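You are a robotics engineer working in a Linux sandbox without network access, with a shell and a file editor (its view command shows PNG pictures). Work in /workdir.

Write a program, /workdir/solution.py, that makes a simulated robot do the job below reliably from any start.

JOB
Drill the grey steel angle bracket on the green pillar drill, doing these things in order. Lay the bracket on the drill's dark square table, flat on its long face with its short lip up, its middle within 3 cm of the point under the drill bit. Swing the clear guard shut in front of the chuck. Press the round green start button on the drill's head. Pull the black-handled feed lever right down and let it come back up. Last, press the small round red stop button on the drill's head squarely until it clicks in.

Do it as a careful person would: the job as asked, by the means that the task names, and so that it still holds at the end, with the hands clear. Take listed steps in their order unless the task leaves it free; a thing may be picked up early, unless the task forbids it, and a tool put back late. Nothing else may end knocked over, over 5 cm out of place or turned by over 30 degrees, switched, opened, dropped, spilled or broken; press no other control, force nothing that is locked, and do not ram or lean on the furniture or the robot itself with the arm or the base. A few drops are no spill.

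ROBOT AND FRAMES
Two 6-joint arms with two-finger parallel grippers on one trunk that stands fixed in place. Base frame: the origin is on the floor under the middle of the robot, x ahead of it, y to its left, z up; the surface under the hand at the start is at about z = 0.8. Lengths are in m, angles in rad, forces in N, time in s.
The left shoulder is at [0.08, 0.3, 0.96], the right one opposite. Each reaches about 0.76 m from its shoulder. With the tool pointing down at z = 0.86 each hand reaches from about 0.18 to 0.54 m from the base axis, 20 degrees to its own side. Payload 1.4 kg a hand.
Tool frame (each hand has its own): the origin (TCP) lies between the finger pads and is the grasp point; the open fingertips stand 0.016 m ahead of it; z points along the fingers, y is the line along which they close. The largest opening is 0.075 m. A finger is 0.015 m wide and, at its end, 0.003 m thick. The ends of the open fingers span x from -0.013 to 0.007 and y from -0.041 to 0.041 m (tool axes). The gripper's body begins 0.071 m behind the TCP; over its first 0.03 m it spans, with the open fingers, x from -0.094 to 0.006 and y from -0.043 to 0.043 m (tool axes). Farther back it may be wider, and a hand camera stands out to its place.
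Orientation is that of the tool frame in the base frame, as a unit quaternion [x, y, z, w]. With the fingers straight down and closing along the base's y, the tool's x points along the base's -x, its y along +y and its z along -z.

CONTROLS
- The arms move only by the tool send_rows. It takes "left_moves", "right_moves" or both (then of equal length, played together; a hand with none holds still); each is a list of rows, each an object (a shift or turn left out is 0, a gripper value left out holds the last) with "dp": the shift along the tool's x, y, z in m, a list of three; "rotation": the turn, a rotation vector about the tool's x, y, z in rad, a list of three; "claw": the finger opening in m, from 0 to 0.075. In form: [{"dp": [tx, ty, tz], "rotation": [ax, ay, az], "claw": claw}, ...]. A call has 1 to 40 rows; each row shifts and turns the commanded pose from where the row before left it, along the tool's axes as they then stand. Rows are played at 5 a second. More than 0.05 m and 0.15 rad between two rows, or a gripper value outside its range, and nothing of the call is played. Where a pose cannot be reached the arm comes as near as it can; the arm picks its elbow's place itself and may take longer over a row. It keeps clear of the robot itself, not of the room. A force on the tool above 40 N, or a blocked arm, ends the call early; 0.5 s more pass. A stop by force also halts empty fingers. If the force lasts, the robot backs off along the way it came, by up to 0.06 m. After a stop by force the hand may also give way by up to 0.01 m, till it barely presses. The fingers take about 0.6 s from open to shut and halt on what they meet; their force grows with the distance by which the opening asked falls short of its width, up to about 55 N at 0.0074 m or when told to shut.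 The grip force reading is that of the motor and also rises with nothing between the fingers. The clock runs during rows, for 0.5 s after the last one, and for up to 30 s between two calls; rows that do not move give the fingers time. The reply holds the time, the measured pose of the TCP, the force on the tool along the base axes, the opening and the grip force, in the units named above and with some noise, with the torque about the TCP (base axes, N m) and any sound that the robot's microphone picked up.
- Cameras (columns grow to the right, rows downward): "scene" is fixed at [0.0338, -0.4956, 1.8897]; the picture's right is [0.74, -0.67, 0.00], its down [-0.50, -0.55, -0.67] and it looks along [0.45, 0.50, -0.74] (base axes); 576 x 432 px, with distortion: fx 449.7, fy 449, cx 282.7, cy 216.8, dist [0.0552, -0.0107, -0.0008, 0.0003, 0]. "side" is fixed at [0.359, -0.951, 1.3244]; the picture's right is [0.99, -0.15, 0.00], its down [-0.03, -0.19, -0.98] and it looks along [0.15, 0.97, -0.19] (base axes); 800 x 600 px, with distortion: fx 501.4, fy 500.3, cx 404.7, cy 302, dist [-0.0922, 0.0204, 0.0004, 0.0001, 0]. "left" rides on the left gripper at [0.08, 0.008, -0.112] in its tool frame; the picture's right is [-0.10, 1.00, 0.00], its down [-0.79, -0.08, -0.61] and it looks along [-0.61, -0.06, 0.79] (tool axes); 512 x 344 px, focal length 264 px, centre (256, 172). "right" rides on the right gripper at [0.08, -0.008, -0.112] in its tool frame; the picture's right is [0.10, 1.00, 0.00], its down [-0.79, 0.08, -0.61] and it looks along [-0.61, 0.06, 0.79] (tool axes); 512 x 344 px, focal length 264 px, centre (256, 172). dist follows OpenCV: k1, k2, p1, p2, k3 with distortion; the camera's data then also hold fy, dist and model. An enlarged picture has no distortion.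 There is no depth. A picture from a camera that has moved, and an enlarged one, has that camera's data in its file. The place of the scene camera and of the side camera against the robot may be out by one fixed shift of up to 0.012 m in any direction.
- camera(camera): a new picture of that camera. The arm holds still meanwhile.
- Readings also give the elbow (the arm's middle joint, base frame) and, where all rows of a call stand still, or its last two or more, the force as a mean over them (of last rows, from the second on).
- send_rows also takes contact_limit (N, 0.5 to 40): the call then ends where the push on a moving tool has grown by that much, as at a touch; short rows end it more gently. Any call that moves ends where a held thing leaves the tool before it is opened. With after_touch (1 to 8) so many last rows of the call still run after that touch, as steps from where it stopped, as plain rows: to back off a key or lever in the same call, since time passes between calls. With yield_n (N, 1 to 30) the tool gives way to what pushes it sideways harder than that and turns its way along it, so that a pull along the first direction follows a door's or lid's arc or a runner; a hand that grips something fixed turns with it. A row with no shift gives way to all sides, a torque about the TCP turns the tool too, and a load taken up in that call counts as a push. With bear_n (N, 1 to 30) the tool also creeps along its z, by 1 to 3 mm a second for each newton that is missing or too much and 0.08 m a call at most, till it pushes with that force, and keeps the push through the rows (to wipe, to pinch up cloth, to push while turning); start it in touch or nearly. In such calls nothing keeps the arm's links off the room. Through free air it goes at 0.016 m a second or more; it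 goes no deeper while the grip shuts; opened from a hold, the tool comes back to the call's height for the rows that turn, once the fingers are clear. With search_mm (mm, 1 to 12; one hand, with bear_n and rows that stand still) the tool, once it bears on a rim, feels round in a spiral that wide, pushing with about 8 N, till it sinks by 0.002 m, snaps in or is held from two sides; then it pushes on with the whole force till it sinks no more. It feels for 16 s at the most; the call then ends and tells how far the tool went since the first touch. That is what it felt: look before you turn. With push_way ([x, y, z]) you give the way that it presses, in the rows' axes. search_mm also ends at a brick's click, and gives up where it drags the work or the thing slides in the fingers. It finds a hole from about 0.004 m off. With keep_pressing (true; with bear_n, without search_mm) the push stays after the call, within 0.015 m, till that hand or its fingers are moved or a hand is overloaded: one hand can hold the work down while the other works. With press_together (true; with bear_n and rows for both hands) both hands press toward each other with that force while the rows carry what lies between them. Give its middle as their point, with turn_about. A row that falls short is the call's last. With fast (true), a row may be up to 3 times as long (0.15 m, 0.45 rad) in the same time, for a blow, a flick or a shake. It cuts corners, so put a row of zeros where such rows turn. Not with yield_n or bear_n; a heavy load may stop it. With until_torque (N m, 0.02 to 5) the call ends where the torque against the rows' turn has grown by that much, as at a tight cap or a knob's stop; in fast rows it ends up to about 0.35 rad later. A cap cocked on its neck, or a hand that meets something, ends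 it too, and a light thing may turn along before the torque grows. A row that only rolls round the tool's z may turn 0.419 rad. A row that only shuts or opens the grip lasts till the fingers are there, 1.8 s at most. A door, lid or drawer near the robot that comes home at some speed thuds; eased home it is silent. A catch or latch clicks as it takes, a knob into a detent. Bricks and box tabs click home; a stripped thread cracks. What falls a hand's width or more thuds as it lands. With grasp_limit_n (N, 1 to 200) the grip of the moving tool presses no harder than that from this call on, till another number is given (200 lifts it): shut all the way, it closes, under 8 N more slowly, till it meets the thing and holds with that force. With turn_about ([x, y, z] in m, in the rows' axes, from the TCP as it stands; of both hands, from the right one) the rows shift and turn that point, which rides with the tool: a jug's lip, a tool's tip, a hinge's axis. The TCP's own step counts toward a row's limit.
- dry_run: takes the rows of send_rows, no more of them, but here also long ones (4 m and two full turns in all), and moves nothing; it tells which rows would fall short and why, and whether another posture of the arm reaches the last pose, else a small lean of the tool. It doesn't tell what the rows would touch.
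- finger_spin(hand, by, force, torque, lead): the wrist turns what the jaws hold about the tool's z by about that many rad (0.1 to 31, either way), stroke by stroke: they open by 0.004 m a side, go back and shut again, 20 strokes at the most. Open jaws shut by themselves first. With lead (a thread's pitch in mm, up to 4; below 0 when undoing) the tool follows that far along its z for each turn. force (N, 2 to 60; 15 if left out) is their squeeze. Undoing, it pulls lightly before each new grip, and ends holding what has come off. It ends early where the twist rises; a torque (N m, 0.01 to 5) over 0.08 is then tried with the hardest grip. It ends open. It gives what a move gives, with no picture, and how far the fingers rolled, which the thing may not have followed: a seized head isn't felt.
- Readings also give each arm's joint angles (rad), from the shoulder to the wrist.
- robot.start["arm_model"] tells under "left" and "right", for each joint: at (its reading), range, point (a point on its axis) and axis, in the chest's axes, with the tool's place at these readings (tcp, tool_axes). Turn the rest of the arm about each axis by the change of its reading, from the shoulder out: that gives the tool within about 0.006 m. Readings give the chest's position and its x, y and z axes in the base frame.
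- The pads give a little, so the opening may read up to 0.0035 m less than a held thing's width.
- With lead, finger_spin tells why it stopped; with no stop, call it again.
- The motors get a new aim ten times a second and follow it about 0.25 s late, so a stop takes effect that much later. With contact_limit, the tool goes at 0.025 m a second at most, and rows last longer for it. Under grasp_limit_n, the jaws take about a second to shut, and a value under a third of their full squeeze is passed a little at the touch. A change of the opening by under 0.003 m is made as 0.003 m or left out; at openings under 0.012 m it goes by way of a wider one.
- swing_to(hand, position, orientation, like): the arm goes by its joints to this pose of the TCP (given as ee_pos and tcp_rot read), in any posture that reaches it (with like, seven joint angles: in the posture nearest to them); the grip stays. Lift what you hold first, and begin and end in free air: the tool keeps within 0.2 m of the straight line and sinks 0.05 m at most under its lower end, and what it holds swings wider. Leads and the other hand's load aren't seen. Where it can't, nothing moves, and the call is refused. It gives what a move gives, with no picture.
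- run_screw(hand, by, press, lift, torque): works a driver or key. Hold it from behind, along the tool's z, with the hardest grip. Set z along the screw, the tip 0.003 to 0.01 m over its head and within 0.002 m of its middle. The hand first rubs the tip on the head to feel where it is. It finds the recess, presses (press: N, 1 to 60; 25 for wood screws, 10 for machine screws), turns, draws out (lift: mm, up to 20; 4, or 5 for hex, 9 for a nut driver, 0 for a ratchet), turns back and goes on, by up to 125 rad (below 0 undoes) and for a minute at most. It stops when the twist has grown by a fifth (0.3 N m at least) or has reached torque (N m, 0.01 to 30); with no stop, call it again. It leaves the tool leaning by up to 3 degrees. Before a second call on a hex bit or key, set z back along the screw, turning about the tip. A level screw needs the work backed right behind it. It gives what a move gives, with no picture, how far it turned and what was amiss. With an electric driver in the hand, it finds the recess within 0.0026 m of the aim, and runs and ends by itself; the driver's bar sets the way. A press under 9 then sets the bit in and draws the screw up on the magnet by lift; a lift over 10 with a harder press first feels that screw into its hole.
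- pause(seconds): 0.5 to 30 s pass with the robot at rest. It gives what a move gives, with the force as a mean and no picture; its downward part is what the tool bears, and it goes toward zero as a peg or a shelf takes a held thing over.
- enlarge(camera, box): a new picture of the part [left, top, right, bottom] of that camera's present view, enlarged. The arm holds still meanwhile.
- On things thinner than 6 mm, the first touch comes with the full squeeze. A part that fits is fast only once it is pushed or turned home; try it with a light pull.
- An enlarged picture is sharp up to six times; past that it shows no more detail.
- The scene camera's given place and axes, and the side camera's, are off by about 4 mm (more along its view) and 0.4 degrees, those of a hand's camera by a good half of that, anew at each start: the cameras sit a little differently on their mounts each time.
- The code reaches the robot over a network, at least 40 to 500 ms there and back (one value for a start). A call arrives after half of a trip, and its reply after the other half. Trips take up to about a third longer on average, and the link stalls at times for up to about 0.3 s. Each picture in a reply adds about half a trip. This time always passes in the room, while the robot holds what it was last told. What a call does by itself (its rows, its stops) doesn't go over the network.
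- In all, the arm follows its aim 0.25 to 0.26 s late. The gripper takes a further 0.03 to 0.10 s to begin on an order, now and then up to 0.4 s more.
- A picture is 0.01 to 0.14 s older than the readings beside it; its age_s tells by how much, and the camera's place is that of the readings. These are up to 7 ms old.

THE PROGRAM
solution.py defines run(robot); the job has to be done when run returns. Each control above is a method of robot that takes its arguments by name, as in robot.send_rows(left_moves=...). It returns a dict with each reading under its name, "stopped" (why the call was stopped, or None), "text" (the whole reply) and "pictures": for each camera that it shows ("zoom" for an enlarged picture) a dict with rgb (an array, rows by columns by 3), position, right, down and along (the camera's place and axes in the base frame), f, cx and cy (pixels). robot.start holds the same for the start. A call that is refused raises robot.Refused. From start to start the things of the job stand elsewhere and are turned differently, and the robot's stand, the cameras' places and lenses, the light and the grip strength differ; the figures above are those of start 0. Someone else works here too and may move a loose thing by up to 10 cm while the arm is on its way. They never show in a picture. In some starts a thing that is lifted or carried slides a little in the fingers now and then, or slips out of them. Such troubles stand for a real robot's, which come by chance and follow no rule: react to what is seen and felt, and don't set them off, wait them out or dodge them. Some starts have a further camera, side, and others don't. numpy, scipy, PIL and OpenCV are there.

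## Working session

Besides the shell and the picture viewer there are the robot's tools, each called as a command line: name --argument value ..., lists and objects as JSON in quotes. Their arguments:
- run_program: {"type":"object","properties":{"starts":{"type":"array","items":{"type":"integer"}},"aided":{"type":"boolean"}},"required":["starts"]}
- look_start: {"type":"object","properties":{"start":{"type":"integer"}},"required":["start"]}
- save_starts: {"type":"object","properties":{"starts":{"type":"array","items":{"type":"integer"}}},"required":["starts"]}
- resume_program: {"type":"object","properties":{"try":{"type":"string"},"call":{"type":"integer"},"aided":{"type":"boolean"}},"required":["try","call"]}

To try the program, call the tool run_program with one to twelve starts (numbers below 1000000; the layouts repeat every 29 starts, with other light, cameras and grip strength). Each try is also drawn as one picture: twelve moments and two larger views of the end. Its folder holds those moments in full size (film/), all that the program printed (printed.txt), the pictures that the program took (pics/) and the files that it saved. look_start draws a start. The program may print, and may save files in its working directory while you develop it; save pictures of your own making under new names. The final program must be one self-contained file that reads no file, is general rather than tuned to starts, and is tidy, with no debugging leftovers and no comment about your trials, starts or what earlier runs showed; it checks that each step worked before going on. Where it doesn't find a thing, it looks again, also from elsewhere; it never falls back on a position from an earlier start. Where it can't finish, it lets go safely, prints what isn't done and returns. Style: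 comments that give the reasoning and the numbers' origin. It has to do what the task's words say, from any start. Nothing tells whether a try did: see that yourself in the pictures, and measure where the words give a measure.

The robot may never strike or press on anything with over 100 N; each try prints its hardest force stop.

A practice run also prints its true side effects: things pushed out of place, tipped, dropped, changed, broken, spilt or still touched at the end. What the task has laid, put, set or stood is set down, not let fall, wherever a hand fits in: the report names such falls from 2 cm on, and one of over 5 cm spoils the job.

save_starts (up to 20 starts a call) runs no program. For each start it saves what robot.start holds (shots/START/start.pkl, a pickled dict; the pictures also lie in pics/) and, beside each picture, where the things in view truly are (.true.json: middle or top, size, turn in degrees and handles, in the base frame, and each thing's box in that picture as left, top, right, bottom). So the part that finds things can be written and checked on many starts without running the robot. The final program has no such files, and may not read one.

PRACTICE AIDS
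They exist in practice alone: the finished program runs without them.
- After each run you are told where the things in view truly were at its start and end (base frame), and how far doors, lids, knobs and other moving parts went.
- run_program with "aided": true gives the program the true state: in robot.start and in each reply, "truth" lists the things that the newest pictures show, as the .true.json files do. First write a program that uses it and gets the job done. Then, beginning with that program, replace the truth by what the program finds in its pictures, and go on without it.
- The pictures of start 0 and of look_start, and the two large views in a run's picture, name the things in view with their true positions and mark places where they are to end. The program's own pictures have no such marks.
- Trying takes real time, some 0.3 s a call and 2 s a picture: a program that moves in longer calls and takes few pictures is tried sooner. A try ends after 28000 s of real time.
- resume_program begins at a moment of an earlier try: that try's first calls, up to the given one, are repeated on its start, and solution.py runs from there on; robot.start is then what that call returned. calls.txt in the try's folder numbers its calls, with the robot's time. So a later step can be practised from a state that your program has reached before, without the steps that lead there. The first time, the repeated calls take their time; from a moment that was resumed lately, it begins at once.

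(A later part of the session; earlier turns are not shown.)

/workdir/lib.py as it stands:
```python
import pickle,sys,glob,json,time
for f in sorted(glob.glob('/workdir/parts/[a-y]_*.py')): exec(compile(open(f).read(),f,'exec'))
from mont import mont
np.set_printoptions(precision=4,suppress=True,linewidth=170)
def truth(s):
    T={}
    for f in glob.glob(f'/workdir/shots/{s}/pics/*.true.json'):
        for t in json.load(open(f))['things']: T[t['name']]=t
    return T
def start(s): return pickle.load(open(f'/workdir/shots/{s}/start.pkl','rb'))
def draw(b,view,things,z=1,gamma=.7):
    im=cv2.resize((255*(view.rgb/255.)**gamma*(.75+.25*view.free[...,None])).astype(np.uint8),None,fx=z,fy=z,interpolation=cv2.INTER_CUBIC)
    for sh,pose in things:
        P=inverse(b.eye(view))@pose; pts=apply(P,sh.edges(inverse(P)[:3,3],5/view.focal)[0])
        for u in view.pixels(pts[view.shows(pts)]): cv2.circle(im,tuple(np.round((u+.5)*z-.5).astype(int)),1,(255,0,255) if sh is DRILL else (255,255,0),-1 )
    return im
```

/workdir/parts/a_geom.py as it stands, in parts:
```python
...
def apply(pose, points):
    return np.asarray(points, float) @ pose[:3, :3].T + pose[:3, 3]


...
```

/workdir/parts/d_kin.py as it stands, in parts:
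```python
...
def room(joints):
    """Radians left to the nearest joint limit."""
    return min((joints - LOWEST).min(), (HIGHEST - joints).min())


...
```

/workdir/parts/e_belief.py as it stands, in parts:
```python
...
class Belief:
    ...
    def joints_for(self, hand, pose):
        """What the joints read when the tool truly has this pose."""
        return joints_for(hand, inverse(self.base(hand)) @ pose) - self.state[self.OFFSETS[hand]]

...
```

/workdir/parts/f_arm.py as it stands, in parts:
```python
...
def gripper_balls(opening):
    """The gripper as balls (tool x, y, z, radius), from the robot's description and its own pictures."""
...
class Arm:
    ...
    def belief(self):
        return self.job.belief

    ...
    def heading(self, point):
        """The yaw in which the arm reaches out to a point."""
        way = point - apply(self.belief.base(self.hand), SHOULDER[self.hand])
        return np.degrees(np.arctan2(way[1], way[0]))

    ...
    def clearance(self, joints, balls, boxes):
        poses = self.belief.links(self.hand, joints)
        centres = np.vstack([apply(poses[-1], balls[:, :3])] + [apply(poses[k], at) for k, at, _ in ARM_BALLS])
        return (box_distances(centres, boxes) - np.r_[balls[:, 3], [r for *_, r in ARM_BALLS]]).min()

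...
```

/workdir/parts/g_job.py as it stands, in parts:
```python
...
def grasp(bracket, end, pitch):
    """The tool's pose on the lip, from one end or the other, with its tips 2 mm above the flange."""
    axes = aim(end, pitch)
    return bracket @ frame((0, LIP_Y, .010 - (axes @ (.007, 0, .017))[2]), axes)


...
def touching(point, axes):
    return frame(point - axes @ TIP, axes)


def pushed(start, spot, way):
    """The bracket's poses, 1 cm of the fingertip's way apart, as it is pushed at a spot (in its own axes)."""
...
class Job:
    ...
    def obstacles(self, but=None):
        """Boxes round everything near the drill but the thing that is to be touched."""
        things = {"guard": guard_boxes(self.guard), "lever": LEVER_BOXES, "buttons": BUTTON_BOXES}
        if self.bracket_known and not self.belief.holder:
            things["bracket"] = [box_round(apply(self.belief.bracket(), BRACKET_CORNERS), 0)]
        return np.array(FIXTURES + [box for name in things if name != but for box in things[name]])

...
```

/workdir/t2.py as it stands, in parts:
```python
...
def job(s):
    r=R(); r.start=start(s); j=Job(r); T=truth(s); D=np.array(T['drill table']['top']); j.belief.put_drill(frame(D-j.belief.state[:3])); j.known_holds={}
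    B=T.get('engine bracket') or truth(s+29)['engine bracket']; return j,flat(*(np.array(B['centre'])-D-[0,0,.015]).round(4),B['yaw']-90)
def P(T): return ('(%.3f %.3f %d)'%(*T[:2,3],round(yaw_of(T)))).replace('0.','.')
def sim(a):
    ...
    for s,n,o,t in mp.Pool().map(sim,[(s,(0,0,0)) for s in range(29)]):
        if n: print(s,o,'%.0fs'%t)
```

```bash
cd /workdir && cat parts/a_geom.py parts/b_shapes.py parts/c_view.py
```

```text
import copy
import itertools

import cv2
import numpy as np
from scipy.spatial.transform import Rotation

HANDS = ("right", "left")
X, Y, Z = np.eye(3)


class Trouble(Exception):
    """A step could not be done."""


# ---------------------------------------------------------------- geometry

def turn(vector):
    return cv2.Rodrigues(np.array(vector, float))[0]


def about(axis, degrees):
    return turn(axis * np.radians(degrees))


def frame(place=(0, 0, 0), axes=np.eye(3)):
    pose = np.eye(4)
    pose[:3, :3], pose[:3, 3] = axes, place
    return pose


def nudge(twist):
    """The pose made of a rotation vector and a shift."""
    return frame(twist[3:], turn(twist[:3]))


def twist_of(pose):
    return np.r_[Rotation.from_matrix(pose[:3, :3]).as_rotvec(), pose[:3, 3]]


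def inverse(pose):
    return frame(-pose[:3, 3] @ pose[:3, :3], pose[:3, :3].T)


def apply(pose, points):
    return np.asarray(points, float) @ pose[:3, :3].T + pose[:3, 3]


def shifted(pose, by):
    return frame(by) @ pose


def backed(pose, by):
    """A tool pose drawn back along its fingers."""
    return pose @ frame(-by * Z)


def blend(a, b, share):
    """The pose that share of the straight way from a to b."""
    return a @ nudge(share * twist_of(inverse(a) @ b))


def flat(x, y, z, yaw):
    return frame((x, y, z), about(Z, yaw))


def yaw_of(pose):
    return np.degrees(np.arctan2(pose[1, 0], pose[0, 0]))


def aim(yaw, pitch, roll=0):
    """Tool axes; pitch 0 points the fingers down, pitch 90 ahead."""
    return about(Z, yaw) @ about(Y, 180 - pitch) @ about(Z, roll)


def length(vectors):
    return np.linalg.norm(vectors, axis=-1)


# ---------------------------------------------------------------- shapes

class Shape:
    """Rounded boxes, rods and drawn lines, and the edges that they show to a camera."""

    def __init__(self, boxes=(), rods=(), lines=(), signs=(), solids=()):
        self.boxes = [(np.array(low), np.array(high), r) for low, high, r in boxes]
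        self.rods = [(np.array(a), np.array(b), r) for a, b, r in rods]
        self.lines = [pair for line in lines for pair in zip(line, line[1:])]
        self.signs = [pair for sign in signs for pair in zip(sign, sign[1:] + sign[:1])]
        # Solids hide what lies behind them. They are shrunk, so as not to hide their own edges.
        shrunk = [(low + .3 * r + .001, high - .3 * r - .001) for low, high, r in self.boxes]
        shrunk += [(np.add(low, .0005), np.subtract(high, .0005)) for low, high in solids]
        self.solids = np.reshape(shrunk, (-1, 2, 3))

    def segments(self, eye):
        found = list(self.lines)
        # Signs are on faces that look along -x; at under 7 degrees they are only a streak.
        found += [(a, b) for a, b in self.signs if a[0] - eye[0] > .12 * length(eye - a)]
        for low, high, r in self.boxes:
            for k, si, sj in itertools.product(range(3), (-1, 1), (-1, 1)):
                i, j = (k + 1) % 3, (k + 2) % 3
                a, b = low + r, high - r
                a[i] = b[i] = high[i] - r if si > 0 else low[i] + r
                a[j] = b[j] = high[j] - r if sj > 0 else low[j] + r
                faces_seen = int(si * (eye[i] - a[i]) > r) + int(sj * (eye[j] - a[j]) > r)
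                # A rounded edge shows only where it is the outline.
                if faces_seen == 1 or (faces_seen == 2 and r == 0):
                    out = np.zeros(3)
                    out[i], out[j] = a[j] - eye[j], eye[i] - a[i]
                    out *= r * np.sign(out[i] * si + out[j] * sj) / length(out)
                    found.append((a + out, b + out))
        for a, b, r in self.rods:
            out = np.cross(b - a, eye - a)
            out *= r / length(out)
            found += [(a + out, b + out), (a - out, b - out)]
        return np.array(found)

    def hides(self, points, eye):
        rays = eye - points + 1e-9
        steps = (self.solids[:, :, None] - points) / rays
        enter, leave = steps.min(1).max(2), steps.max(1).min(2)
        return ((enter < leave) & (leave > 0) & (enter < 1)).any(0)

    def on_outline(self, points, directions, eye):
        """Whether the sight passes the shape by, 2 mm to one side of each edge point."""
        aside = np.cross(directions, points - eye)
        aside *= .002 / length(aside)[:, None]
        return ~(self.hides(2 * (points + aside) - eye, eye) & self.hides(2 * (points - aside) - eye, eye))

    def edges(self, eye, spacing):
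        """Points on the visible edges, about that angle apart, and the edges' directions."""
        ends = self.segments(eye)
        along = ends[:, 1] - ends[:, 0]
        sight = ends.mean(1) - eye
        counts = np.clip(length(np.cross(along, sight)) / length(sight) ** 2 / spacing, 1, 25).astype(int)
        which = np.repeat(np.arange(len(ends)), counts)
        share = (np.arange(len(which)) - (np.cumsum(counts) - counts)[which] + .5) / counts[which]
        points = ends[which, 0] + share[:, None] * along[which]
        seen = ~self.hides(points, eye)
        return points[seen], along[which][seen]


def plate(x, y0, y1, z0, z1):
    return [(x, y0, z0), (x, y1, z0), (x, y1, z1), (x, y0, z1)]


def disc(x, y, z, r):
    return [(x, y + r * np.cos(t), z + r * np.sin(t)) for t in np.arange(12) * np.pi / 6]


# The drill's frame has its origin on the table under the bit, x toward the column and z up.
# Its dimensions are those of this type of drill, measured by fitting its edges in pictures.
BENCH_Z = -.12
BENCH_FRONT = -.25
TABLE = ((-.100, -.100, -.0175), (.128, .100, 0), 0)
FENCE = ((.030, -.0585, 0), (.0444, .0585, .0105), 0)
FOOT = ((-.141, -.121, BENCH_Z), (.240, .121, -.077), .0126)
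HEAD = ((-.065, -.060, .241), (.209, .060, .400), .0136)
COVER = ((-.079, -.075, .381), (.330, .075, .4405), .020)
BUTTONS = [np.array([-.079, y, .330]) for y in (.028, -.028)]
LAMP = np.array([-.072, 0, .270])
LEVER_HUB = np.array([.020, -.072, .300])
LEVER_REST = 47.2       # degrees above level
LEVER_STOP = 100        # degrees from rest to its own stop
LEVER_ON_WORK = 80      # the bit hangs 64 mm over the flange and comes down 0.8 mm a degree
GUARD_PIVOT = np.array([.025, .056, 0])


def on_lever(radius, pulled=0):
    """A point of the lever's axis; the lever leans outward by 0.15 of its length."""
    angle = np.radians(LEVER_REST - pulled)
    return LEVER_HUB + radius * np.array([-np.cos(angle), -.15, np.sin(angle)])


def on_guard(out, along, z, opened):
    """A point that swings with the guard. The front pane is 0.07 out and reaches 0.106 along."""
    return GUARD_PIVOT + about(Z, -opened) @ (-out, -along, z)


DRILL = Shape(
    boxes=[TABLE, FENCE, FOOT, HEAD, COVER],
    rods=[((.170, 0, .03), (.170, 0, .24), .028),         # column
          ((0, 0, .19), (0, 0, .24), .020),               # quill
          ((0, 0, .15), (0, 0, .178), .0195),             # chuck
          (on_lever(.11), on_lever(.185), .0135),         # lever's handle
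          (on_lever(.03), on_lever(.10), .006)],          # lever's rod
    signs=[plate(-.0817, -.05, .05, .3954, .4261),        # warning label
           plate(-.0656, .0046, .0514, .3002, .3125),     # words under the buttons
           plate(-.0656, -.0514, -.0046, .3002, .3125)] + [disc(*b, .0103) for b in BUTTONS],
    solids=[((.150, -.020, 0), (.190, .020, .24)), ((-.014, -.014, .125), (.014, .014, .24))])

# The bracket's frame has its origin under its middle; the lip is at its +y end.
# It is 0.09 x 0.05 x 0.03 and bent from 8 mm steel, which makes about 0.35 kg.
BRACKET = Shape(boxes=[((-.025, -.045, 0), (.025, .045, .008), 0),
                       ((-.025, .037, .003), (.025, .045, .03), .0025)])
BRACKET_CORNERS = np.array([(x, y, z) for x in (-.025, .025) for y, z in (
    (-.045, 0), (0, 0), (.045, 0), (.045, .03), (.037, .03), (.037, .008), (-.045, .008))])
BRACKET_WEIGHT = 3.4
BRACKET_BALANCE = np.array([0, .008, .007])
LIP_Y = .041
# Where a fingertip may push it: a spot at the foot of a face, and the direction into that face.
PUSH_SPOTS = [(np.array([side * .025, y, 0]), -side * X) for side in (1, -1) for y in (-.033, -.012, .008, .021)] + [
    (np.array([0, side * .045, 0]), -side * Y) for side in (1, -1)]
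# A push that passes the balance point at this distance turns the bracket as much as it shifts it.
FRICTION_RADIUS = .038
FLANGE_SPOTS = [(x, y, .008) for x in (-.016, -.009, .009, .016) for y in (-.035, -.015, .005, .02)]
GROUND_SPOTS = [(x, y, 0) for x in (-.04, .04) for y in (-.03, 0, .03)] + [(0, -.06, 0), (0, .06, 0)]

# A finger's outline as (tool x, distance from its inner face, tool z), measured in the hand's camera.
FINGER = [(.0092, .0204, -.051), (.0068, .0076, -.0136), (.0068, .0017, .0172),
          (.0026, 0, .0154), (-.0081, 0, .0126), (-.040, 0, -.035)]


def fingers(opening):
    return Shape(lines=[[(x, side * (opening / 2 + out), z) for x, out, z in FINGER] for side in (-1, 1)])


def gripper_bodies(opening):
    """Corners of convex bodies that cover the gripper in its own camera's picture."""
    tip = FINGER[1:5] + [(-.026, 0, -.0136)]
    root = [FINGER[1], tip[-1], (.009, .024, -.051), (.009, .026, -.072), (-.06, 0, -.06)]
    bodies = [[(x, side * (opening / 2 + out), z) for x, out, z in part] for side in (-1, 1) for part in (tip, root)]
    return bodies + [list(itertools.product((-.05, .009), (-opening / 2 - .03, opening / 2 + .03), (-.09, -.058)))]


# ---------------------------------------------------------------- pictures

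def camera_pose(picture):
    axes = np.column_stack([picture[key] for key in ("right", "down", "along")])
    return frame(picture["position"], Rotation.from_matrix(axes).as_matrix())


def contrast(step):
    """Size of a step in log colour. A change of hue counts threefold, as shadows make none."""
    return np.sqrt(step.mean(-1) ** 2 + 9 * step.var(-1))


def is_grey(colours):
    """Bench and drill are green by 0.4 and more in log colour; a camera's cast stays under 0.25."""
    red, green, blue = colours.T
    return (np.abs(green - red) < .25) & (np.abs(blue - red) < .4)


class View:
    """One picture. Its methods take points in the camera's own axes."""

    def __init__(self, camera, picture):
        self.camera, self.pose = camera, camera_pose(picture)
        self.focal = picture["f"]
        self.centre = np.array([picture["cx"], picture["cy"]]) - .5
        self.rgb = np.asarray(picture["rgb"])
        if picture.get("dist") is not None:
            wanted = np.array([[self.focal, 0, picture["cx"]], [0, self.focal, picture["cy"]], [0, 0, 1]])
            lens = wanted.copy()
            lens[1, 1] = picture["fy"]
            self.rgb = cv2.undistort(self.rgb, lens, np.array(picture["dist"]), None, wanted)
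        # In logarithms brightness and colour cast drop out of every difference;
        # the 15 keeps the grain of dark parts from growing.
        self.log = cv2.GaussianBlur(np.log(self.rgb.astype(np.float32) + 15), (0, 0), .8)
        self.free = np.zeros(self.rgb.shape[:2], np.uint8)
        self.free[6:-6, 6:-6] = 1
        self.maps = {}

    def pixels(self, points):
        return self.focal * points[..., :2] / np.maximum(points[..., 2:], .01) + self.centre

    def cells(self, points):
        """Row and column of each point; those outside fall on the border, which is not free."""
        spots = np.clip(np.round(self.pixels(points)), 0, np.subtract(self.free.shape[::-1], 1)).astype(int)
        return spots[..., 1], spots[..., 0]

    def shows(self, points):
        return self.free[self.cells(points)] > 0

    def colours(self, points):
        return self.log[self.cells(points)]

    def block(self, points):
        """Leave out the part of the picture that a convex body with these corners covers."""
        hull = cv2.convexHull(np.round(self.pixels(points)).astype(np.int32))
        cv2.fillConvexPoly(self.free, hull, 0)
        cv2.polylines(self.free, [hull], True, 0, 7)

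    def normals(self, points, directions):
        along = self.pixels(points + 1e-3 * directions) - self.pixels(points)
        return along[:, ::-1] * (1, -1) / (length(along)[:, None] + 1e-12)

    def edge_maps(self, reach):
        """For eight directions, how clear an edge (0 to 1) lies within reach pixels of each place."""
        if not self.maps:
            across, down = cv2.Sobel(self.log, -1, 1, 0) / 8, cv2.Sobel(self.log, -1, 0, 1) / 8
            maps = np.array([contrast(across * np.cos(a) + down * np.sin(a)) for a in np.arange(8) * np.pi / 8])
            top = maps.max(0) + 1e-6
            self.maps[0] = (np.minimum(top / .1, 1) * (maps / top) ** 4 * self.free).astype(np.float32)
        if reach not in self.maps:
            self.maps[reach] = np.array([cv2.dilate(m, np.ones((2 * reach + 1,) * 2)) for m in self.maps[0]])
        return self.maps[reach]

    def scores(self, points, directions, tries, reach):
        """Mean edge clearness under each of several slightly different placings of the points."""
        normals = self.normals(points, directions)
        bins = np.round(np.arctan2(normals[:, 1], normals[:, 0]) * 8 / np.pi).astype(int) % 8
        return self.edge_maps(reach)[(bins, *self.cells(tries))].mean(1)

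    def match(self, points, directions, reach):
        """Look across each edge point, up to reach pixels; give the edge found and its weight."""
        spots, normals = self.pixels(points), self.normals(points, directions)
        offsets = np.arange(-reach - 1, reach + 1.01, .5)
        line = spots[:, None] + offsets[:, None] * normals[:, None]
        profile = 0
        for aside in (-1, 0, 1):
            grid = (line + aside * (normals[:, ::-1] * (1, -1))[:, None]).astype(np.float32)
            profile = profile + cv2.remap(self.log, grid, None, cv2.INTER_LINEAR, None, cv2.BORDER_REPLICATE) / 3
        steps = contrast(profile[:, 2:] - profile[:, :-2])
        before, here, after, offsets = steps[:, :-2], steps[:, 1:-1], steps[:, 2:], offsets[2:-2]
        # Of several clear edges (0.15 and over) the nearest is the likeliest; 0.015 is mere grain.
        merit = np.minimum(here, .15) * np.exp(-.5 * (offsets / (.6 * reach)) ** 2) * (here >= before) * (here >= after)
        best = np.arange(len(points)), merit.argmax(1)
        bend = np.minimum(before[best] - 2 * here[best] + after[best], -1e-9)
        found = offsets[best[1]] + np.clip(.25 * (before[best] - after[best]) / bend, -.5, .5)
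        return spots + found[:, None] * normals, normals, np.minimum(here[best] / .1, 1) * (merit[best] > .015)

    def misses(self, points, targets, normals):
        """Pixels from each point to its edge, and how they change with a twist of the points."""
        slope = np.column_stack([normals, -(normals * points[:, :2]).sum(1) / points[:, 2]])
        slope *= self.focal / points[:, 2:]
        return ((targets - self.pixels(points)) * normals).sum(1), np.hstack([np.cross(points, slope), slope])
```

```bash
cd /workdir && cat parts/d_kin.py parts/e_belief.py parts/f_arm.py
```

```text
# ---------------------------------------------------------------- the arms' build

# From robot.start["arm_model"]: six joints, each as its offset from the one before and its axis.
SHOULDER = {"left": np.array([.06, .3, .96]), "right": np.array([.06, -.3, .96])}
CHAIN = [((0, 0, 0), Z), ((.02, 0, 0), Y), ((0, 0, .264), Y), ((-.06, 0, .245), Y), ((0, 0, .074), -X), ((0, 0, 0), Z)]
WRIST_TO_TOOL = frame((.044, 0, .1663))
UPPER_ARM, FOREARM, ELBOW_STRAIGHT = .264, .2523, .2402
# The elbow is kept 0.25 rad short of straight, where the arm no longer follows a pose well.
LOWEST = np.array([-2, -1.2, ELBOW_STRAIGHT + .25, -1.53, -1.53, -2.05])
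HIGHEST = np.array([2, 1.9, 2.9, 1.53, 1.53, 2.05])
# N m per rad, from the sag under known loads.
STIFFNESS = np.array([80, 80, 80, 10, 10, 10.])


def links(hand, joints):
    """The frames of the six joints and of the tool."""
    poses = [frame(SHOULDER[hand])]
    for (offset, axis), angle in zip(CHAIN, joints):
        poses.append(poses[-1] @ frame(offset, turn(axis * angle)))
    return poses[1:] + [poses[-1] @ WRIST_TO_TOOL]


def forward(hand, joints):
    return links(hand, joints)[-1]


def joints_for(hand, pose):
    """The joints that give a pose; out of reach, the elbow comes out straight."""
    wrist = (pose @ inverse(WRIST_TO_TOOL))[:3, 3] - SHOULDER[hand]
    heading = np.arctan2(wrist[1], wrist[0])
    axes = turn(-Z * heading) @ pose[:3, :3]
    tilt = (np.arctan2(axes[0, 2], axes[2, 2]) + np.pi / 2) % (2 * np.pi) - np.pi / 2
    out = np.hypot(*wrist[:2]) - .02 - .074 * np.sin(tilt)
    up = wrist[2] - .074 * np.cos(tilt)
    bend = np.arccos(np.clip((out ** 2 + up ** 2 - UPPER_ARM ** 2 - FOREARM ** 2) / (2 * UPPER_ARM * FOREARM), -1, 1))
    shoulder = np.arctan2(out, up) - np.arctan2(FOREARM * np.sin(bend), UPPER_ARM + FOREARM * np.cos(bend))
    elbow = bend + ELBOW_STRAIGHT
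    return np.array([heading, shoulder, elbow, tilt - shoulder - elbow,
                     np.arcsin(np.clip(axes[1, 2], -1, 1)), np.arctan2(axes[1, 0], axes[1, 1])])


def jacobian(hand, joints):
    """Rows: the tool's shift and turn (base axes). Columns: the joints."""
    *poses, tool = links(hand, joints)
    axes = np.array([pose[:3, :3] @ axis for pose, (_, axis) in zip(poses, CHAIN)])
    return np.hstack([np.cross(axes, tool[:3, 3] - np.array(poses)[:, :3, 3]), axes]).T


def room(joints):
    """Radians left to the nearest joint limit."""
    return min((joints - LOWEST).min(), (HIGHEST - joints).min())


def read_pose(reply, hand):
    return frame(reply[hand + "_ee_pos"], Rotation.from_quat(reply[hand + "_tcp_rot"]).as_matrix())


# ---------------------------------------------------------------- where things are

class Belief:
    """One Kalman filter for the drill, the bracket and the errors of cameras and arms.

    The readings are off by degrees, so the drill itself is the measuring gauge: each picture
    that shows it tells where the camera, and with it the hand, truly is.
    All poses that this class gives are in the drill's frame.
    """

    DRILL, BRACKET = np.s_[0:4], np.s_[4:10]
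    MOUNT = {"scene": np.s_[10:16], "side": np.s_[16:22], "right": np.s_[22:28], "left": np.s_[28:34]}
    OFFSETS = {"right": np.s_[34:40], "left": np.s_[40:46]}
    SHIFT = {"right": np.s_[46:49], "left": np.s_[49:52]}

    def __init__(self, start):
        self.state, self.doubt = np.zeros(52), np.zeros((52, 52))
        self.joints, self.mounts = {}, {}
        self.anchor, self.holder = np.eye(4), None
        # The search for the drill begins ahead of the robot, on a bench at the given z = 0.8.
        self.state[self.DRILL] = .65, 0, .8 - BENCH_Z, 0
        # The spreads are those that the robot's description gives for its cameras and joints.
        for camera in ("scene", "side"):
            self.forget(self.MOUNT[camera], [.006] * 3 + [.006, .006, .008])
        for hand in HANDS:
            self.forget(self.MOUNT[hand], [.004] * 3 + [.0018, .0018, .003])
            self.forget(self.OFFSETS[hand], [.012] * 3 + [.035] * 3)
            self.forget(self.SHIFT[hand], [.002] * 3)
            self.joints[hand] = joints_for(hand, read_pose(start, hand))
            self.mounts[hand] = inverse(read_pose(start, hand)) @ camera_pose(start["pictures"][hand])

    def forget(self, part, spreads):
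        self.doubt[part, :] = self.doubt[:, part] = 0
        self.loosen(part, spreads)

    def loosen(self, part, spreads):
        self.doubt[part, part] += np.diag(np.square(spreads))

    def note(self, hand, pose):
        """Take in a pose reading. The errors wander by about 0.3 degrees and 2 mm per rad of motion."""
        joints = joints_for(hand, pose)
        travel = np.sqrt(length(joints - self.joints[hand]))
        self.loosen(self.OFFSETS[hand], travel * np.array([.002] * 3 + [.005] * 3))
        self.loosen(self.SHIFT[hand], [travel * .001] * 3)
        self.joints[hand] = joints

    def drill(self):
        """The drill's frame in the robot's."""
        return frame(self.state[:3], turn(Z * self.state[3]))

    def base(self, hand):
        return inverse(self.drill()) @ frame(self.state[self.SHIFT[hand]])

    def links(self, hand, joints):
        return self.base(hand) @ np.array(links(hand, joints + self.state[self.OFFSETS[hand]]))

    def tool(self, hand):
        return self.links(hand, self.joints[hand])[-1]

    def joints_for(self, hand, pose):
        """What the joints read when the tool truly has this pose."""
        return joints_for(hand, inverse(self.base(hand)) @ pose) - self.state[self.OFFSETS[hand]]

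    def eye(self, view):
        if view.camera in HANDS:
            given = self.tool(view.camera) @ self.mounts[view.camera]
        else:
            given = inverse(self.drill()) @ view.pose
        return given @ nudge(self.state[self.MOUNT[view.camera]])

    def bracket(self):
        carrier = self.tool(self.holder) if self.holder else np.eye(4)
        return carrier @ self.anchor @ nudge(self.state[self.BRACKET])

    def put_drill(self, pose):
        moved = self.drill() @ pose
        self.state[self.DRILL] = *moved[:3, 3], np.radians(yaw_of(moved))
        self.forget(self.DRILL, [.02, .02, .006, .06])

    def put_bracket(self, pose, spread):
        """The bracket lies flat about there; it may be turned by 0.1 rad for each cm of spread."""
        self.holder, self.anchor = None, pose
        self.state[self.BRACKET] = 0
        self.forget(self.BRACKET, [.004, .004, 10 * spread, spread, spread, .0015])

    def take_bracket(self, hand):
        self.anchor = inverse(self.tool(hand)) @ self.bracket()
        self.holder = hand
        self.state[self.BRACKET] = 0
        self.forget(self.BRACKET, [.04] * 3 + [.004] * 3)

    def scan(self, view, shape, places, half, step):
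        """Slide the shape over a level grid round each place; give the best poses, best first."""
        to_camera = inverse(self.eye(view))
        ticks = np.arange(-half, half + 1e-6, step)
        grid = np.array(list(itertools.product(ticks, ticks, [0])))
        found = []
        for place in places:
            pose = to_camera @ place
            points, directions = shape.edges(inverse(pose)[:3, 3], 8 / view.focal)
            points, directions = apply(pose, points), directions @ pose[:3, :3].T
            reach = int(np.clip(.6 * step * view.focal / length(pose[:3, 3]), 1, 4))
            scores = view.scores(points, directions, points + (grid @ to_camera[:3, :3].T)[:, None], reach)
            found.append((scores.max(), shifted(place, grid[scores.argmax()])))
        return [pose for _, pose in sorted(found, key=lambda item: -item[0])]

    def fit(self, view, shape, where):
        """Update by the edges of a shape that stands at where(self); give the share of them found."""
        def seen():
            return inverse(self.eye(view)) @ where(self)

        def edges(pose):
            eye = inverse(pose)[:3, 3]
            points, directions = shape.edges(eye, 5 / view.focal)
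            keep = view.shows(apply(pose, points))
            if shape is BRACKET:
                keep &= ~DRILL.hides(apply(where(self), points) + .001 * Z, apply(where(self), eye))
            return points[keep], directions[keep] @ pose[:3, :3].T

        first, before = seen(), self.state
        slopes = []
        for step in np.eye(len(before)) * 1e-5:
            self.state = before + step
            slopes.append(twist_of(seen() @ inverse(first)) / 1e-5)
        self.state, slopes = before, np.transpose(slopes)
        spread = slopes @ self.doubt @ slopes.T
        points, directions = edges(first)
        if len(points) < 25:
            return 0
        twist = likeliest_twist(view, apply(first, points), directions, spread)
        if shape is BRACKET and not self.holder:
            # Where a loose thing was expected is only a start for the search; it says nothing about the arm.
            self.loosen(self.BRACKET, [0, 0, .3, .05, .05, 0])
            spread = slopes @ self.doubt @ slopes.T
        for reach in (5, 4, 3, 2, 2):
            pose = nudge(twist) @ first
            points, directions = edges(pose)
            if len(points) < 25:
                return 0
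            targets, normals, clearness = view.match(apply(pose, points), directions, reach)
            for _ in range(4):
                misses, rates = view.misses(apply(nudge(twist) @ first, points), targets, normals)
                # Neighbours on an edge err together, so each point counts as if good to 2 pixels only.
                weights = clearness / (1 + (3 * misses / reach) ** 2) / 4
                left = np.linalg.inv(rates.T @ (weights[:, None] * rates) + np.linalg.inv(spread))
                twist = twist + left @ (rates.T @ (weights * misses) - np.linalg.solve(spread, twist))
        gain = self.doubt @ slopes.T @ np.linalg.inv(spread)
        for _ in range(3):
            self.state = self.state + gain @ twist_of(nudge(twist) @ first @ inverse(seen()))
        self.doubt = self.doubt - gain @ (spread - left) @ gain.T
        found = (np.abs(misses) < 1.2) & (clearness > .2)
        if shape is BRACKET:
            # Between its own faces an edge may not show at all, so only the outline is a must.
            return found[found | shape.on_outline(points, directions @ pose[:3, :3], inverse(pose)[:3, 3])].mean()
        return found.mean()


def likeliest_twist(view, points, directions, spread):
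    """Search the whole of a twist's spread in ever finer draws, since edges draw in only from near."""
    draws = np.random.default_rng(0)
    root = np.linalg.cholesky((spread + spread.T) / 2)
    few = slice(None, None, 1 + len(points) // 200)
    points, directions = points[few], directions[few]
    best = np.zeros((1, 6))
    for width, count, reach in ((1.3, 6000, 2), (.45, 2500, 1), (.15, 1500, 1)):
        tries = np.vstack([best, draws.choice(best, count) + width * draws.standard_normal((count, 6))])
        twists = tries @ root.T
        moved = points @ Rotation.from_rotvec(-twists[:, :3]).as_matrix() + twists[:, None, 3:]
        merit = view.scores(points, directions, moved, reach) - .003 * (tries ** 2).sum(1)
        best = tries[np.argsort(-merit)[:25]]
    return root @ best[0]


# ---------------------------------------------------------------- moving the arms

def box_round(points, by):
    return np.min(points, 0) - by, np.max(points, 0) + by


def box_distances(points, boxes):
    """From each box (rows) to each point (columns); below 0 inside."""
    outside = np.maximum(boxes[:, None, 0] - points, points - boxes[:, None, 1])
    return length(np.maximum(outside, 0)) + np.minimum(outside.max(2), 0)


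CLAMPS = [((x - .013, -.143, BENCH_Z), (x + .013, .143, -.095)) for x in (-.107, .212)]
FIXTURES = [box[:2] for box in (TABLE, FENCE, FOOT, HEAD, COVER)] + CLAMPS + [
    ((BENCH_FRONT - .01, -2, -1), (.5, 2, BENCH_Z)),                    # bench
    ((.135, -.035, BENCH_Z), (.205, .035, .25)),                        # column
    ((-.020, -.020, .123), (.020, .020, .25)),                          # chuck
    ((-.010, -.010, .075), (.010, .010, .125)),                         # bit
    ((-.100, -2, BENCH_Z), (.5, -.53, .15)),                            # the neighbouring workplaces
    ((-.130, .40, BENCH_Z), (.5, 2, 0))]
BUTTON_BOXES = [box_round([*BUTTONS, LAMP], np.array([0, .011, .011]))]
LEVER_BOXES = [box_round([on_lever(r)], .014) for r in np.arange(.03, .2, .02)]


def guard_boxes(opened):
    pane = [(.07, along) for along in np.arange(0, .11, .02)] + [(.02, 0), (.045, 0)]
    knob = [on_guard(out, .091, .18, opened) for out in (.07, .095)]
    return [box_round([on_guard(*spot, z, opened) for z in (.10, .21)], .008) for spot in pane] + [box_round(knob, .009)]


def gripper_balls(opening):
    """The gripper as balls (tool x, y, z, radius), from the robot's description and its own pictures."""
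    balls = [(.087, 0, -.122, .021), (.045, 0, -.125, .01), (-.044, 0, -.115, .042), (-.044, 0, -.16, .04)]
    balls += [(x, y, z, .008) for x in (-.088, -.044, 0) for y in (-.037, 0, .037) for z in (-.066, -.092)]
    for side, z in itertools.product((-1, 1), np.arange(.015, -.07, -.016)):
        thick = np.interp(z, (-.055, -.014, .016), (.024, .008, .002))
        far = np.interp(z, (-.06, .012), (-.06, -.008))
        balls += [(x, side * (opening / 2 + out), z, .002) for x, out in ((.005, thick), (far / 2, .7 * thick), (far, 0))]
    return np.array(balls)


# The rest of the arm as balls, each on the frame of a joint: forearm, wrist, wrist motor.
ARM_BALLS = [(2, (-.06, 0, z), .045) for z in (.04, .11, .18)] + [(3, (0, 0, 0), .045), (3, (-.085, 0, .074), .034)]


class Arm:
    """Moves one hand to true poses in the drill's frame, though its joints are soft and stick."""

    def __init__(self, job, hand):
        self.job, self.hand = job, hand
        self.command = read_pose(job.robot.start, hand)     # rows are steps from this pose
        self.command_sure = False
        self.width = job.robot.start[hand + "_gripper_width"]
        self.posture = job.robot.start[hand + "_joint angles"]
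        self.trim = np.zeros(6)                             # what friction and sag take off the joints
        self.heard = ""
        self.resting = False

    @property
    def belief(self):
        return self.job.belief

    @property
    def pose(self):
        return self.belief.tool(self.hand)

    @property
    def loaded(self):
        return self.belief.holder == self.hand

    def heading(self, point):
        """The yaw in which the arm reaches out to a point."""
        way = point - apply(self.belief.base(self.hand), SHOULDER[self.hand])
        return np.degrees(np.arctan2(way[1], way[0]))

    # -- what can be reached

    def clearance(self, joints, balls, boxes):
        poses = self.belief.links(self.hand, joints)
        centres = np.vstack([apply(poses[-1], balls[:, :3])] + [apply(poses[k], at) for k, at, _ in ARM_BALLS])
        return (box_distances(centres, boxes) - np.r_[balls[:, 3], [r for *_, r in ARM_BALLS]]).min()

    def ease(self, poses, balls, boxes, wanted=.008):
        """0 or less where a pose is out of reach or hits a box; 1 with 0.2 rad and the wanted clearance to spare."""
        least = 1
        for pose in poses:
            joints = self.belief.joints_for(self.hand, pose)
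            least = min(least, room(joints) / .2)
            if least > 0:
                least = min(least, self.clearance(joints, balls, boxes) / wanted)
            if least <= 0:
                break
        return least

    def route(self, goal):
        """Joint waypoints to a pose: straight if that is clear, else drawn back and up at both ends."""
        balls, boxes = gripper_balls(self.width), self.job.obstacles()
        if self.loaded:
            corners = apply(inverse(self.pose) @ self.belief.bracket(), BRACKET_CORNERS)
            balls = np.vstack([balls, np.column_stack([corners, np.full(len(corners), .004)])])
        ends = [self.belief.joints[self.hand], self.belief.joints_for(self.hand, goal)]
        near = [self.clearance(end, balls, boxes) - .003 for end in ends]

        def clear(a, b, widening):
            # Under way the hand trails by 2 cm or so; only near the ends may it come as close as they do.
            for joints in np.linspace(a, b, 3 + int(length(b - a) / .06)):
                need = min(.025, *(gap + widening * length(joints - end) for gap, end in zip(near, ends)))
                if self.clearance(joints, balls, boxes) < need:
                    return False
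            return True

        def ways_out(end, widening):
            pose = self.belief.links(self.hand, end)[-1]
            vias = [self.belief.joints_for(self.hand, shifted(pose, (-back, 0, up)))
                    for back, up in itertools.product((0, .04, .09, .15), (0, .04, .09, .15, .22))]
            return [end] + [via for via in vias[1:] if room(via) > 0 and clear(end, via, widening)]

        for widening in (.04, 0):
            if clear(*ends, widening):
                return ends[1:]
            pairs = itertools.product(*(ways_out(end, widening) for end in ends))
            for a, b in sorted(pairs, key=lambda vias: length(np.diff([ends[0], *vias, ends[1]], axis=0)).sum()):
                if clear(a, b, widening):
                    return [a, b, ends[1]]
        raise Trouble("no free way for the %s hand" % self.hand)

    # -- sending

    def take_in(self, reply):
        self.belief.note(self.hand, read_pose(reply, self.hand))
        self.width = reply[self.hand + "_gripper_width"]
        self.posture = reply[self.hand + "_joint angles"]
        self.heard += str(reply.get("heard", ""))
        if reply["stopped"]:
            # A stop leaves the command about where the hand stands.
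            self.command, self.command_sure = read_pose(reply, self.hand), False
            self.trim = np.zeros(6)
            raise Trouble("the %s hand was stopped: %s" % (self.hand, reply["stopped"]))

    def play(self, rows, **options):
        for first in range(0, len(rows), 40):
            self.take_in(self.job.robot.send_rows(**{self.hand + "_moves": rows[first:first + 40]}, **options))

    def send(self, waypoints, step, force=(0, 0, 0), share=1, settle=True, **options):
        """Lead the command through joint waypoints, step metres a row, offset so as to exert a force.

        A held bracket's weight is borne by the given share.
        """
        rows = []
        self.resting = False
        for joints in waypoints:
            wrench = np.r_[force, 0., 0, 0]
            if self.loaded:
                arm = (self.belief.bracket() @ np.r_[BRACKET_BALANCE, 1] - self.pose[:, 3])[:3]
                wrench += share * BRACKET_WEIGHT * np.r_[Z, np.cross(arm, Z)]
            wrench = (wrench.reshape(2, 3) @ self.belief.drill()[:3, :3].T).ravel()
            goal = np.clip(joints + self.trim + wrench @ jacobian(self.hand, joints) / STIFFNESS, LOWEST, HIGHEST)
            here = joints_for(self.hand, self.command)
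            rates = [jacobian(self.hand, q) @ (goal - here) for q in (here, goal)]
            count = 1 + int(max(max(length(rate[:3]), .3 * length(rate[3:])) for rate in rates) / step)
            for between in np.linspace(here, goal, count + 1)[1:]:
                pose = forward(self.hand, between)
                twist = twist_of(inverse(self.command) @ pose)
                rows.append({"dp": twist[3:].tolist(), "rotation": twist[:3].tolist()})
                self.command = pose
        self.play(rows + [{}] * settle, **options)

    def grip(self, opening, limit=200):
        # Under a limit the fingers shut slowly.
        self.play([{"claw": opening}] + [{}] * (1 if limit == 200 else 8), grasp_limit_n=limit)

    def move(self, pose, step=.008, **load):
        self.send([self.belief.joints_for(self.hand, pose)], step, **load)

    def travel(self, goal):
        """A long move through free air."""
        self.trim = np.zeros(6)
        self.send(self.route(goal), .02 if self.loaded else .028)

    def correct(self, pose):
        """Add what the joints fell short to the trim; over 0.08 rad it would be a contact, not friction."""
        short = self.belief.joints_for(self.hand, pose) - self.belief.joints[self.hand]
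        self.trim = np.clip(self.trim + .85 * short, -.08, .08)

    def miss(self, pose):
        return length((self.pose - pose)[:3, 3])

    def creep(self, goal, within=.002):
        """Go straight to a pose in legs of 15 mm, correcting after each, and settle there."""
        start = self.pose
        gap = twist_of(inverse(start) @ goal)
        legs = 1 + int(max(length(gap[3:]), .15 * length(gap[:3])) / .015)
        for leg in range(1, legs + 4):
            pose = blend(start, goal, min(leg / legs, 1))
            self.move(pose)
            if leg >= legs and self.miss(goal) < within:
                return
            self.correct(pose)
        if self.miss(goal) > within + .008:
            raise Trouble("something is in the way of the %s hand" % self.hand)

    def rest(self):
        """Park high and to the side, clear of the drill and of the other arm's work."""
        if not self.resting:
            place = SHOULDER[self.hand] * (1, 1.4, 1) + (.27, 0, .14)
            self.travel(inverse(self.belief.drill()) @ frame(place, aim(0, 60)))
            self.confirm_command()
            self.resting = True

    def confirm_command(self):
        """Rows only tell steps. After a stop, a swing to the pose already held makes the command known again."""
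        if not self.command_sure:
            quaternion = Rotation.from_matrix(self.command[:3, :3]).as_quat()
            self.take_in(self.job.robot.swing_to(hand=self.hand, position=self.command[:3, 3].tolist(),
                                                 orientation=quaternion.tolist(), like=list(self.posture)))
            self.command_sure = True
```

```bash
cd /workdir && OMP_NUM_THREADS=1 timeout 500 python3 -c "
from t2 import *
for s in (3,1,0): print(sim((s,(0,0,0))))
"; echo rc $?
```

```text
(3, 0, '(.104 -.230 0) FAIL', 7.521152496337891)
(1, 0, '(-.029 -.176 0) FAIL', 4.85186767578125)
(0, 0, '(.049 -.306 0) r0/50 1.0T l0/74 1.0G', 0.14258909225463867)
rc 0
```

```bash
cd /workdir && cat > t8.py <<'E'
from t2 import *
j,B=job(1)
balls, boxes = gripper_balls(0), j.obstacles(but="bracket")
for spot,normal in PUSH_SPOTS:
    slide=pushed(B,spot,normal)
    print(spot,normal,len(slide),P(slide[-1]),end=' ')
    if len(slide)<3: print(); continue
    slide=slide[:4]
    path = [apply(slide[0], spot - .01 * normal)] + [apply(pose, spot - .004 * normal) for pose in slide[1:]]
    arm=j.arms['right']
    o=[]
    for pitch,roll in ((44,0),(36,0),(44,90),(20,0)):
        poses = [touching(point + .002 * Z, aim(arm.heading(path[0]), pitch, roll)) for point in path]
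        q=j.belief.joints_for('right',poses[0])
        o.append('%.2f/%.4f'%(room(q),arm.clearance(q,balls,boxes)))
    print(o)
E
OMP_NUM_THREADS=1 python3 t8.py
```

```text
[ 0.025 -0.033  0.   ] [-1. -0. -0.] 5 (-.050 -.172 -29) ['0.36/0.0000', '-0.25/-0.0013', '0.54/-0.0008', '-0.25/-0.0130']
[ 0.025 -0.012  0.   ] [-1. -0. -0.] 6 (-.069 -.172 -30) ['0.32/0.0000', '-0.25/-0.0017', '0.54/-0.0008', '-0.25/-0.0135']
[0.025 0.008 0.   ] [-1. -0. -0.] 5 (-.069 -.176 0) ['0.26/0.0000', '-0.25/-0.0023', '0.54/-0.0134', '-0.25/-0.0140']
[0.025 0.021 0.   ] [-1. -0. -0.] 7 (-.076 -.187 27) ['0.22/0.0000', '-0.25/-0.0026', '0.54/-0.0151', '-0.25/-0.0143']
[-0.025 -0.033  0.   ] [1. 0. 0.] 5 (-.008 -.172 29) ['0.97/0.0000', '0.71/0.0002', '0.55/-0.0008', '-0.25/-0.0020']
[-0.025 -0.012  0.   ] [1. 0. 0.] 6 (.011 -.172 30) ['0.94/0.0000', '0.68/0.0002', '0.55/-0.0008', '-0.25/-0.0026']
[-0.025  0.008  0.   ] [1. 0. 0.] 7 (.031 -.176 0) ['0.91/0.0000', '0.64/0.0002', '0.55/-0.0008', '-0.25/-0.0034']
[-0.025  0.021  0.   ] [1. 0. 0.] 7 (.018 -.187 -27) ['0.89/0.0000', '0.62/0.0002', '0.55/-0.0008', '-0.25/-0.0039']
[0.    0.045 0.   ] [-0. -1. -0.] 7 (-.029 -.236 0) ['0.54/-0.0111', '0.04/-0.0104', '0.55/-0.0032', '-0.25/-0.0107']
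[ 0.    -0.045  0.   ] [0. 1. 0.] 2 (-.029 -.166 0) 
```

```bash
cd /workdir && sed -i 's/touching(point + .002 \* Z, aim(arm.heading(path\[0\])/touching(point + .003 * Z, aim(arm.heading(path[0])/' parts/g_job.py && sed -i 's/        if n: print/        if n or "FAIL" in o: print/' t2.py && OMP_NUM_THREADS=1 timeout 550 python3 t2.py
```

```text
1 (-.029 -.176 0) PUSHr 35,20 6cm p44 r0 (-.081 -.197 15) PUSHr 35,8 6cm p44 r0 (-.139 -.212 15) r0/66 1.0T l0/74 1.0G 2s
3 (.104 -.230 0) PUSHr -35,-33 2cm p50 r0 (.114 -.231 15) FAIL 9s
12 (-.058 -.172 0) PUSHr -34,-33 2cm p44 r0 (-.048 -.173 15) PUSHr 34,-11 2cm p44 r0 (-.062 -.178 1) PUSHr -34,-32 2cm p44 r0 (-.052 -.179 16) PUSHr 34,7 6cm p44 r0 (-.110 -.195 16) PUSHr 34,7 6cm p44 r0 (-.168 -.211 16) r0/66 1.0T l0/74 1.0G 10s
15 (-.036 -.177 0) PUSHr 35,20 6cm p44 r0 (-.088 -.198 15) PUSHr 35,8 6cm p44 r0 (-.146 -.213 15) r0/66 1.0T l0/74 1.0G 3s
22 (.098 -.229 0) PUSHr -35,-32 2cm p50 r0 (.108 -.230 15) FAIL 12s
24 (-.141 -.165 0) PUSHr 35,8 6cm p44 r0 (-.197 -.160 14) l0/74 1.0G 0s
26 (-.089 -.186 0) PUSHr 35,21 6cm p44 r0 (-.141 -.207 15) l0/74 0.8G 1s
28 (.112 -.170 0) FAIL 4s
```

```bash
cd /workdir && cat > t8.py <<'E'
from t2 import *
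for s in (3,22,28):
  j,B=job(s); print(s,j.belief.state[:4],P(B))
  arm=j.arms['right']
  balls, boxes = gripper_balls(JAWS), j.obstacles(but="bracket")
  for p in (38,46,50,58,66,74,82):
    q=j.belief.joints_for('right',grasp(B,0,p)); print('  grasp',p,q.round(2),'%.2f %.4f'%(room(q),arm.clearance(q,balls,boxes)))
  balls=gripper_balls(0)
  for spot,normal in PUSH_SPOTS[:4]:
    slide=pushed(B,spot,normal)
    print(spot,normal,len(slide),P(slide[-1]))
    if len(slide)<3: continue
    path = [apply(slide[0], spot - .01 * normal)] + [apply(pose, spot - .004 * normal) for pose in slide[1:]]
    for roll in (0,45,90,-45,-90):
      o=[]
      for pitch in (44,50,56,62,68,74):
        poses = [touching(point + .003 * Z, aim(arm.heading(path[0]), pitch, roll)) for point in path]
        q=j.belief.joints_for('right',poses[0])
        o.append('%5.2f/%3.0f'%(room(q),1000*arm.clearance(q,balls,boxes)))
      print('    ',roll,*o)
    break
E
OMP_NUM_THREADS=1 python3 t8.py
```

```text
3 [0.65 0.05 0.92 0.  ] (.104 -.230 0)
  grasp 38 [ 0.25  1.43  0.24  0.83 -0.15  0.2 ] -0.25 0.0004
  grasp 46 [ 0.26  1.45  0.24  0.66 -0.19  0.18] -0.25 0.0059
  grasp 50 [ 0.26  1.47  0.24  0.58 -0.2   0.17] -0.25 0.0081
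  grasp 58 [ 0.27  1.51  0.24  0.39 -0.23  0.15] -0.25 -0.0052
  grasp 66 [ 0.28  1.29  0.81 -0.09 -0.26  0.12] 0.32 -0.0275
  grasp 74 [ 0.29  1.26  1.   -0.4  -0.28  0.08] 0.51 -0.0496
  grasp 82 [ 0.29  1.29  1.09 -0.67 -0.29  0.04] 0.60 -0.0709
[ 0.025 -0.033  0.   ] [-1. -0. -0.] 7 (.074 -.219 -43)
     0 -0.25/ -5 -0.25/ -2 -0.25/-10  0.05/-26  0.33/-43  0.48/-60
     45 -0.25/ -4 -0.25/ -2 -0.25/ -0  0.17/ -5  0.38/-21  0.49/-36
     90 -0.25/ -1 -0.25/ -0  0.19/ -0  0.38/ -0  0.48/ -9  0.50/-18
     -45 -0.25/ -4 -0.25/ -2 -0.25/ -0  0.17/ -5  0.38/-21  0.49/-36
     -90 -0.25/ -1 -0.25/ -0  0.19/ -0  0.38/ -0  0.48/ -9  0.50/-18
22 [0.65 0.05 0.92 0.  ] (.098 -.229 0)
  grasp 38 [ 0.26  1.42  0.24  0.83 -0.16  0.2 ] -0.25 0.0011
  grasp 46 [ 0.26  1.45  0.24  0.67 -0.19  0.19] -0.25 0.0065
  grasp 50 [ 0.27  1.47  0.24  0.58 -0.2   0.18] -0.25 0.0086
  grasp 58 [ 0.28  1.38  0.51  0.26 -0.23  0.15] 0.02 -0.0052
  grasp 66 [ 0.28  1.25  0.88 -0.13 -0.26  0.12] 0.39 -0.0275
  grasp 74 [ 0.29  1.23  1.06 -0.43 -0.28  0.08] 0.56 -0.0496
  grasp 82 [ 0.3   1.27  1.14 -0.69 -0.29  0.04] 0.63 -0.0708
[ 0.025 -0.033  0.   ] [-1. -0. -0.] 7 (.068 -.218 -43)
     0 -0.25/ -5 -0.25/ -1 -0.25/-10  0.18/-26  0.40/-43  0.54/-60
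     45 -0.25/ -4 -0.25/ -1 -0.19/ -0  0.27/ -5  0.45/-21  0.55/-36
     90 -0.25/ -1 -0.06/ -0  0.28/ -0  0.44/ -0  0.51/ -9  0.50/-18
     -45 -0.25/ -4 -0.25/ -1 -0.19/ -0  0.27/ -5  0.45/-21  0.55/-36
     -90 -0.25/ -1 -0.06/ -0  0.28/ -0  0.44/ -0  0.51/ -9  0.50/-18
28 [0.6  0.2  0.92 0.  ] (.112 -.170 0)
  grasp 38 [ 0.57  1.43  0.24  0.89 -0.34  0.46] -0.25 -0.0059
  grasp 46 [ 0.58  1.46  0.24  0.73 -0.41  0.43] -0.25 0.0001
  grasp 50 [ 0.59  1.47  0.24  0.65 -0.44  0.41] -0.25 0.0028
  grasp 58 [ 0.61  1.51  0.24  0.47 -0.5   0.35] -0.25 -0.0087
  grasp 66 [ 0.62  1.56  0.24  0.27 -0.56  0.28] -0.25 -0.0280
  grasp 74 [ 0.63  1.62  0.24  0.05 -0.61  0.2 ] -0.25 -0.0486
  grasp 82 [ 0.64  1.69  0.24 -0.18 -0.64  0.1 ] -0.25 -0.0695
[ 0.025 -0.033  0.   ] [-1. -0. -0.] 5 (.091 -.172 -29)
     0 -0.25/ -6 -0.25/ -3 -0.25/-11 -0.25/-27  0.09/-43  0.30/-60
     45 -0.25/ -5 -0.25/ -3 -0.25/ -1 -0.25/ -5  0.16/-21  0.32/-36
     90 -0.25/ -2 -0.25/ -0 -0.25/ -0  0.16/ -0  0.30/ -9  0.37/-18
     -45 -0.25/ -5 -0.25/ -3 -0.25/ -1 -0.25/ -5  0.16/-21  0.32/-36
     -90 -0.25/ -2 -0.25/ -0 -0.25/ -0  0.16/ -0  0.30/ -9  0.37/-18
```

look_start --start 3

```text
time: 0.0
left_ee_pos: [0.3985, 0.2973, 0.8855]
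left_tcp_rot: [0.005, 1.0, -0.004, 0.003]
left_force: [-0.5, -0.8, -0.1]
left_torque: [0.01, 0.0, 0.01]
left_gripper_width: 0.0751
left_grip_force: 0.2
left_joint angles: [0.005, 0.466, 0.0, 1.627, 1.044, 1.564, -0.005]
left_elbow: [0.198, 0.299, 1.1962]
right_ee_pos: [0.3976, -0.2986, 0.8841]
right_tcp_rot: [-0.004, 1.0, -0.001, 0.002]
right_force: [-0.3, 0.1, 0.5]
right_torque: [-0.01, -0.03, 0.0]
right_gripper_width: 0.0751
right_grip_force: 0.1
right_joint angles: [0.005, 0.468, 0.0, 1.628, 1.042, 1.573, -0.005]
right_elbow: [0.1991, -0.2991, 1.196]
chest position: [0.0001, -0.0001, 0.96]
chest axes: [[1.0, 0.0, 0.0], [0.0, 1.0, 0.0], [0.0, 0.0, 1.0]]
pictures: runs/020_start3/pics/000_scene.png, runs/020_start3/pics/000_right.png, runs/020_start3/pics/000_left.png, runs/020_start3/pics/000_side.png
```

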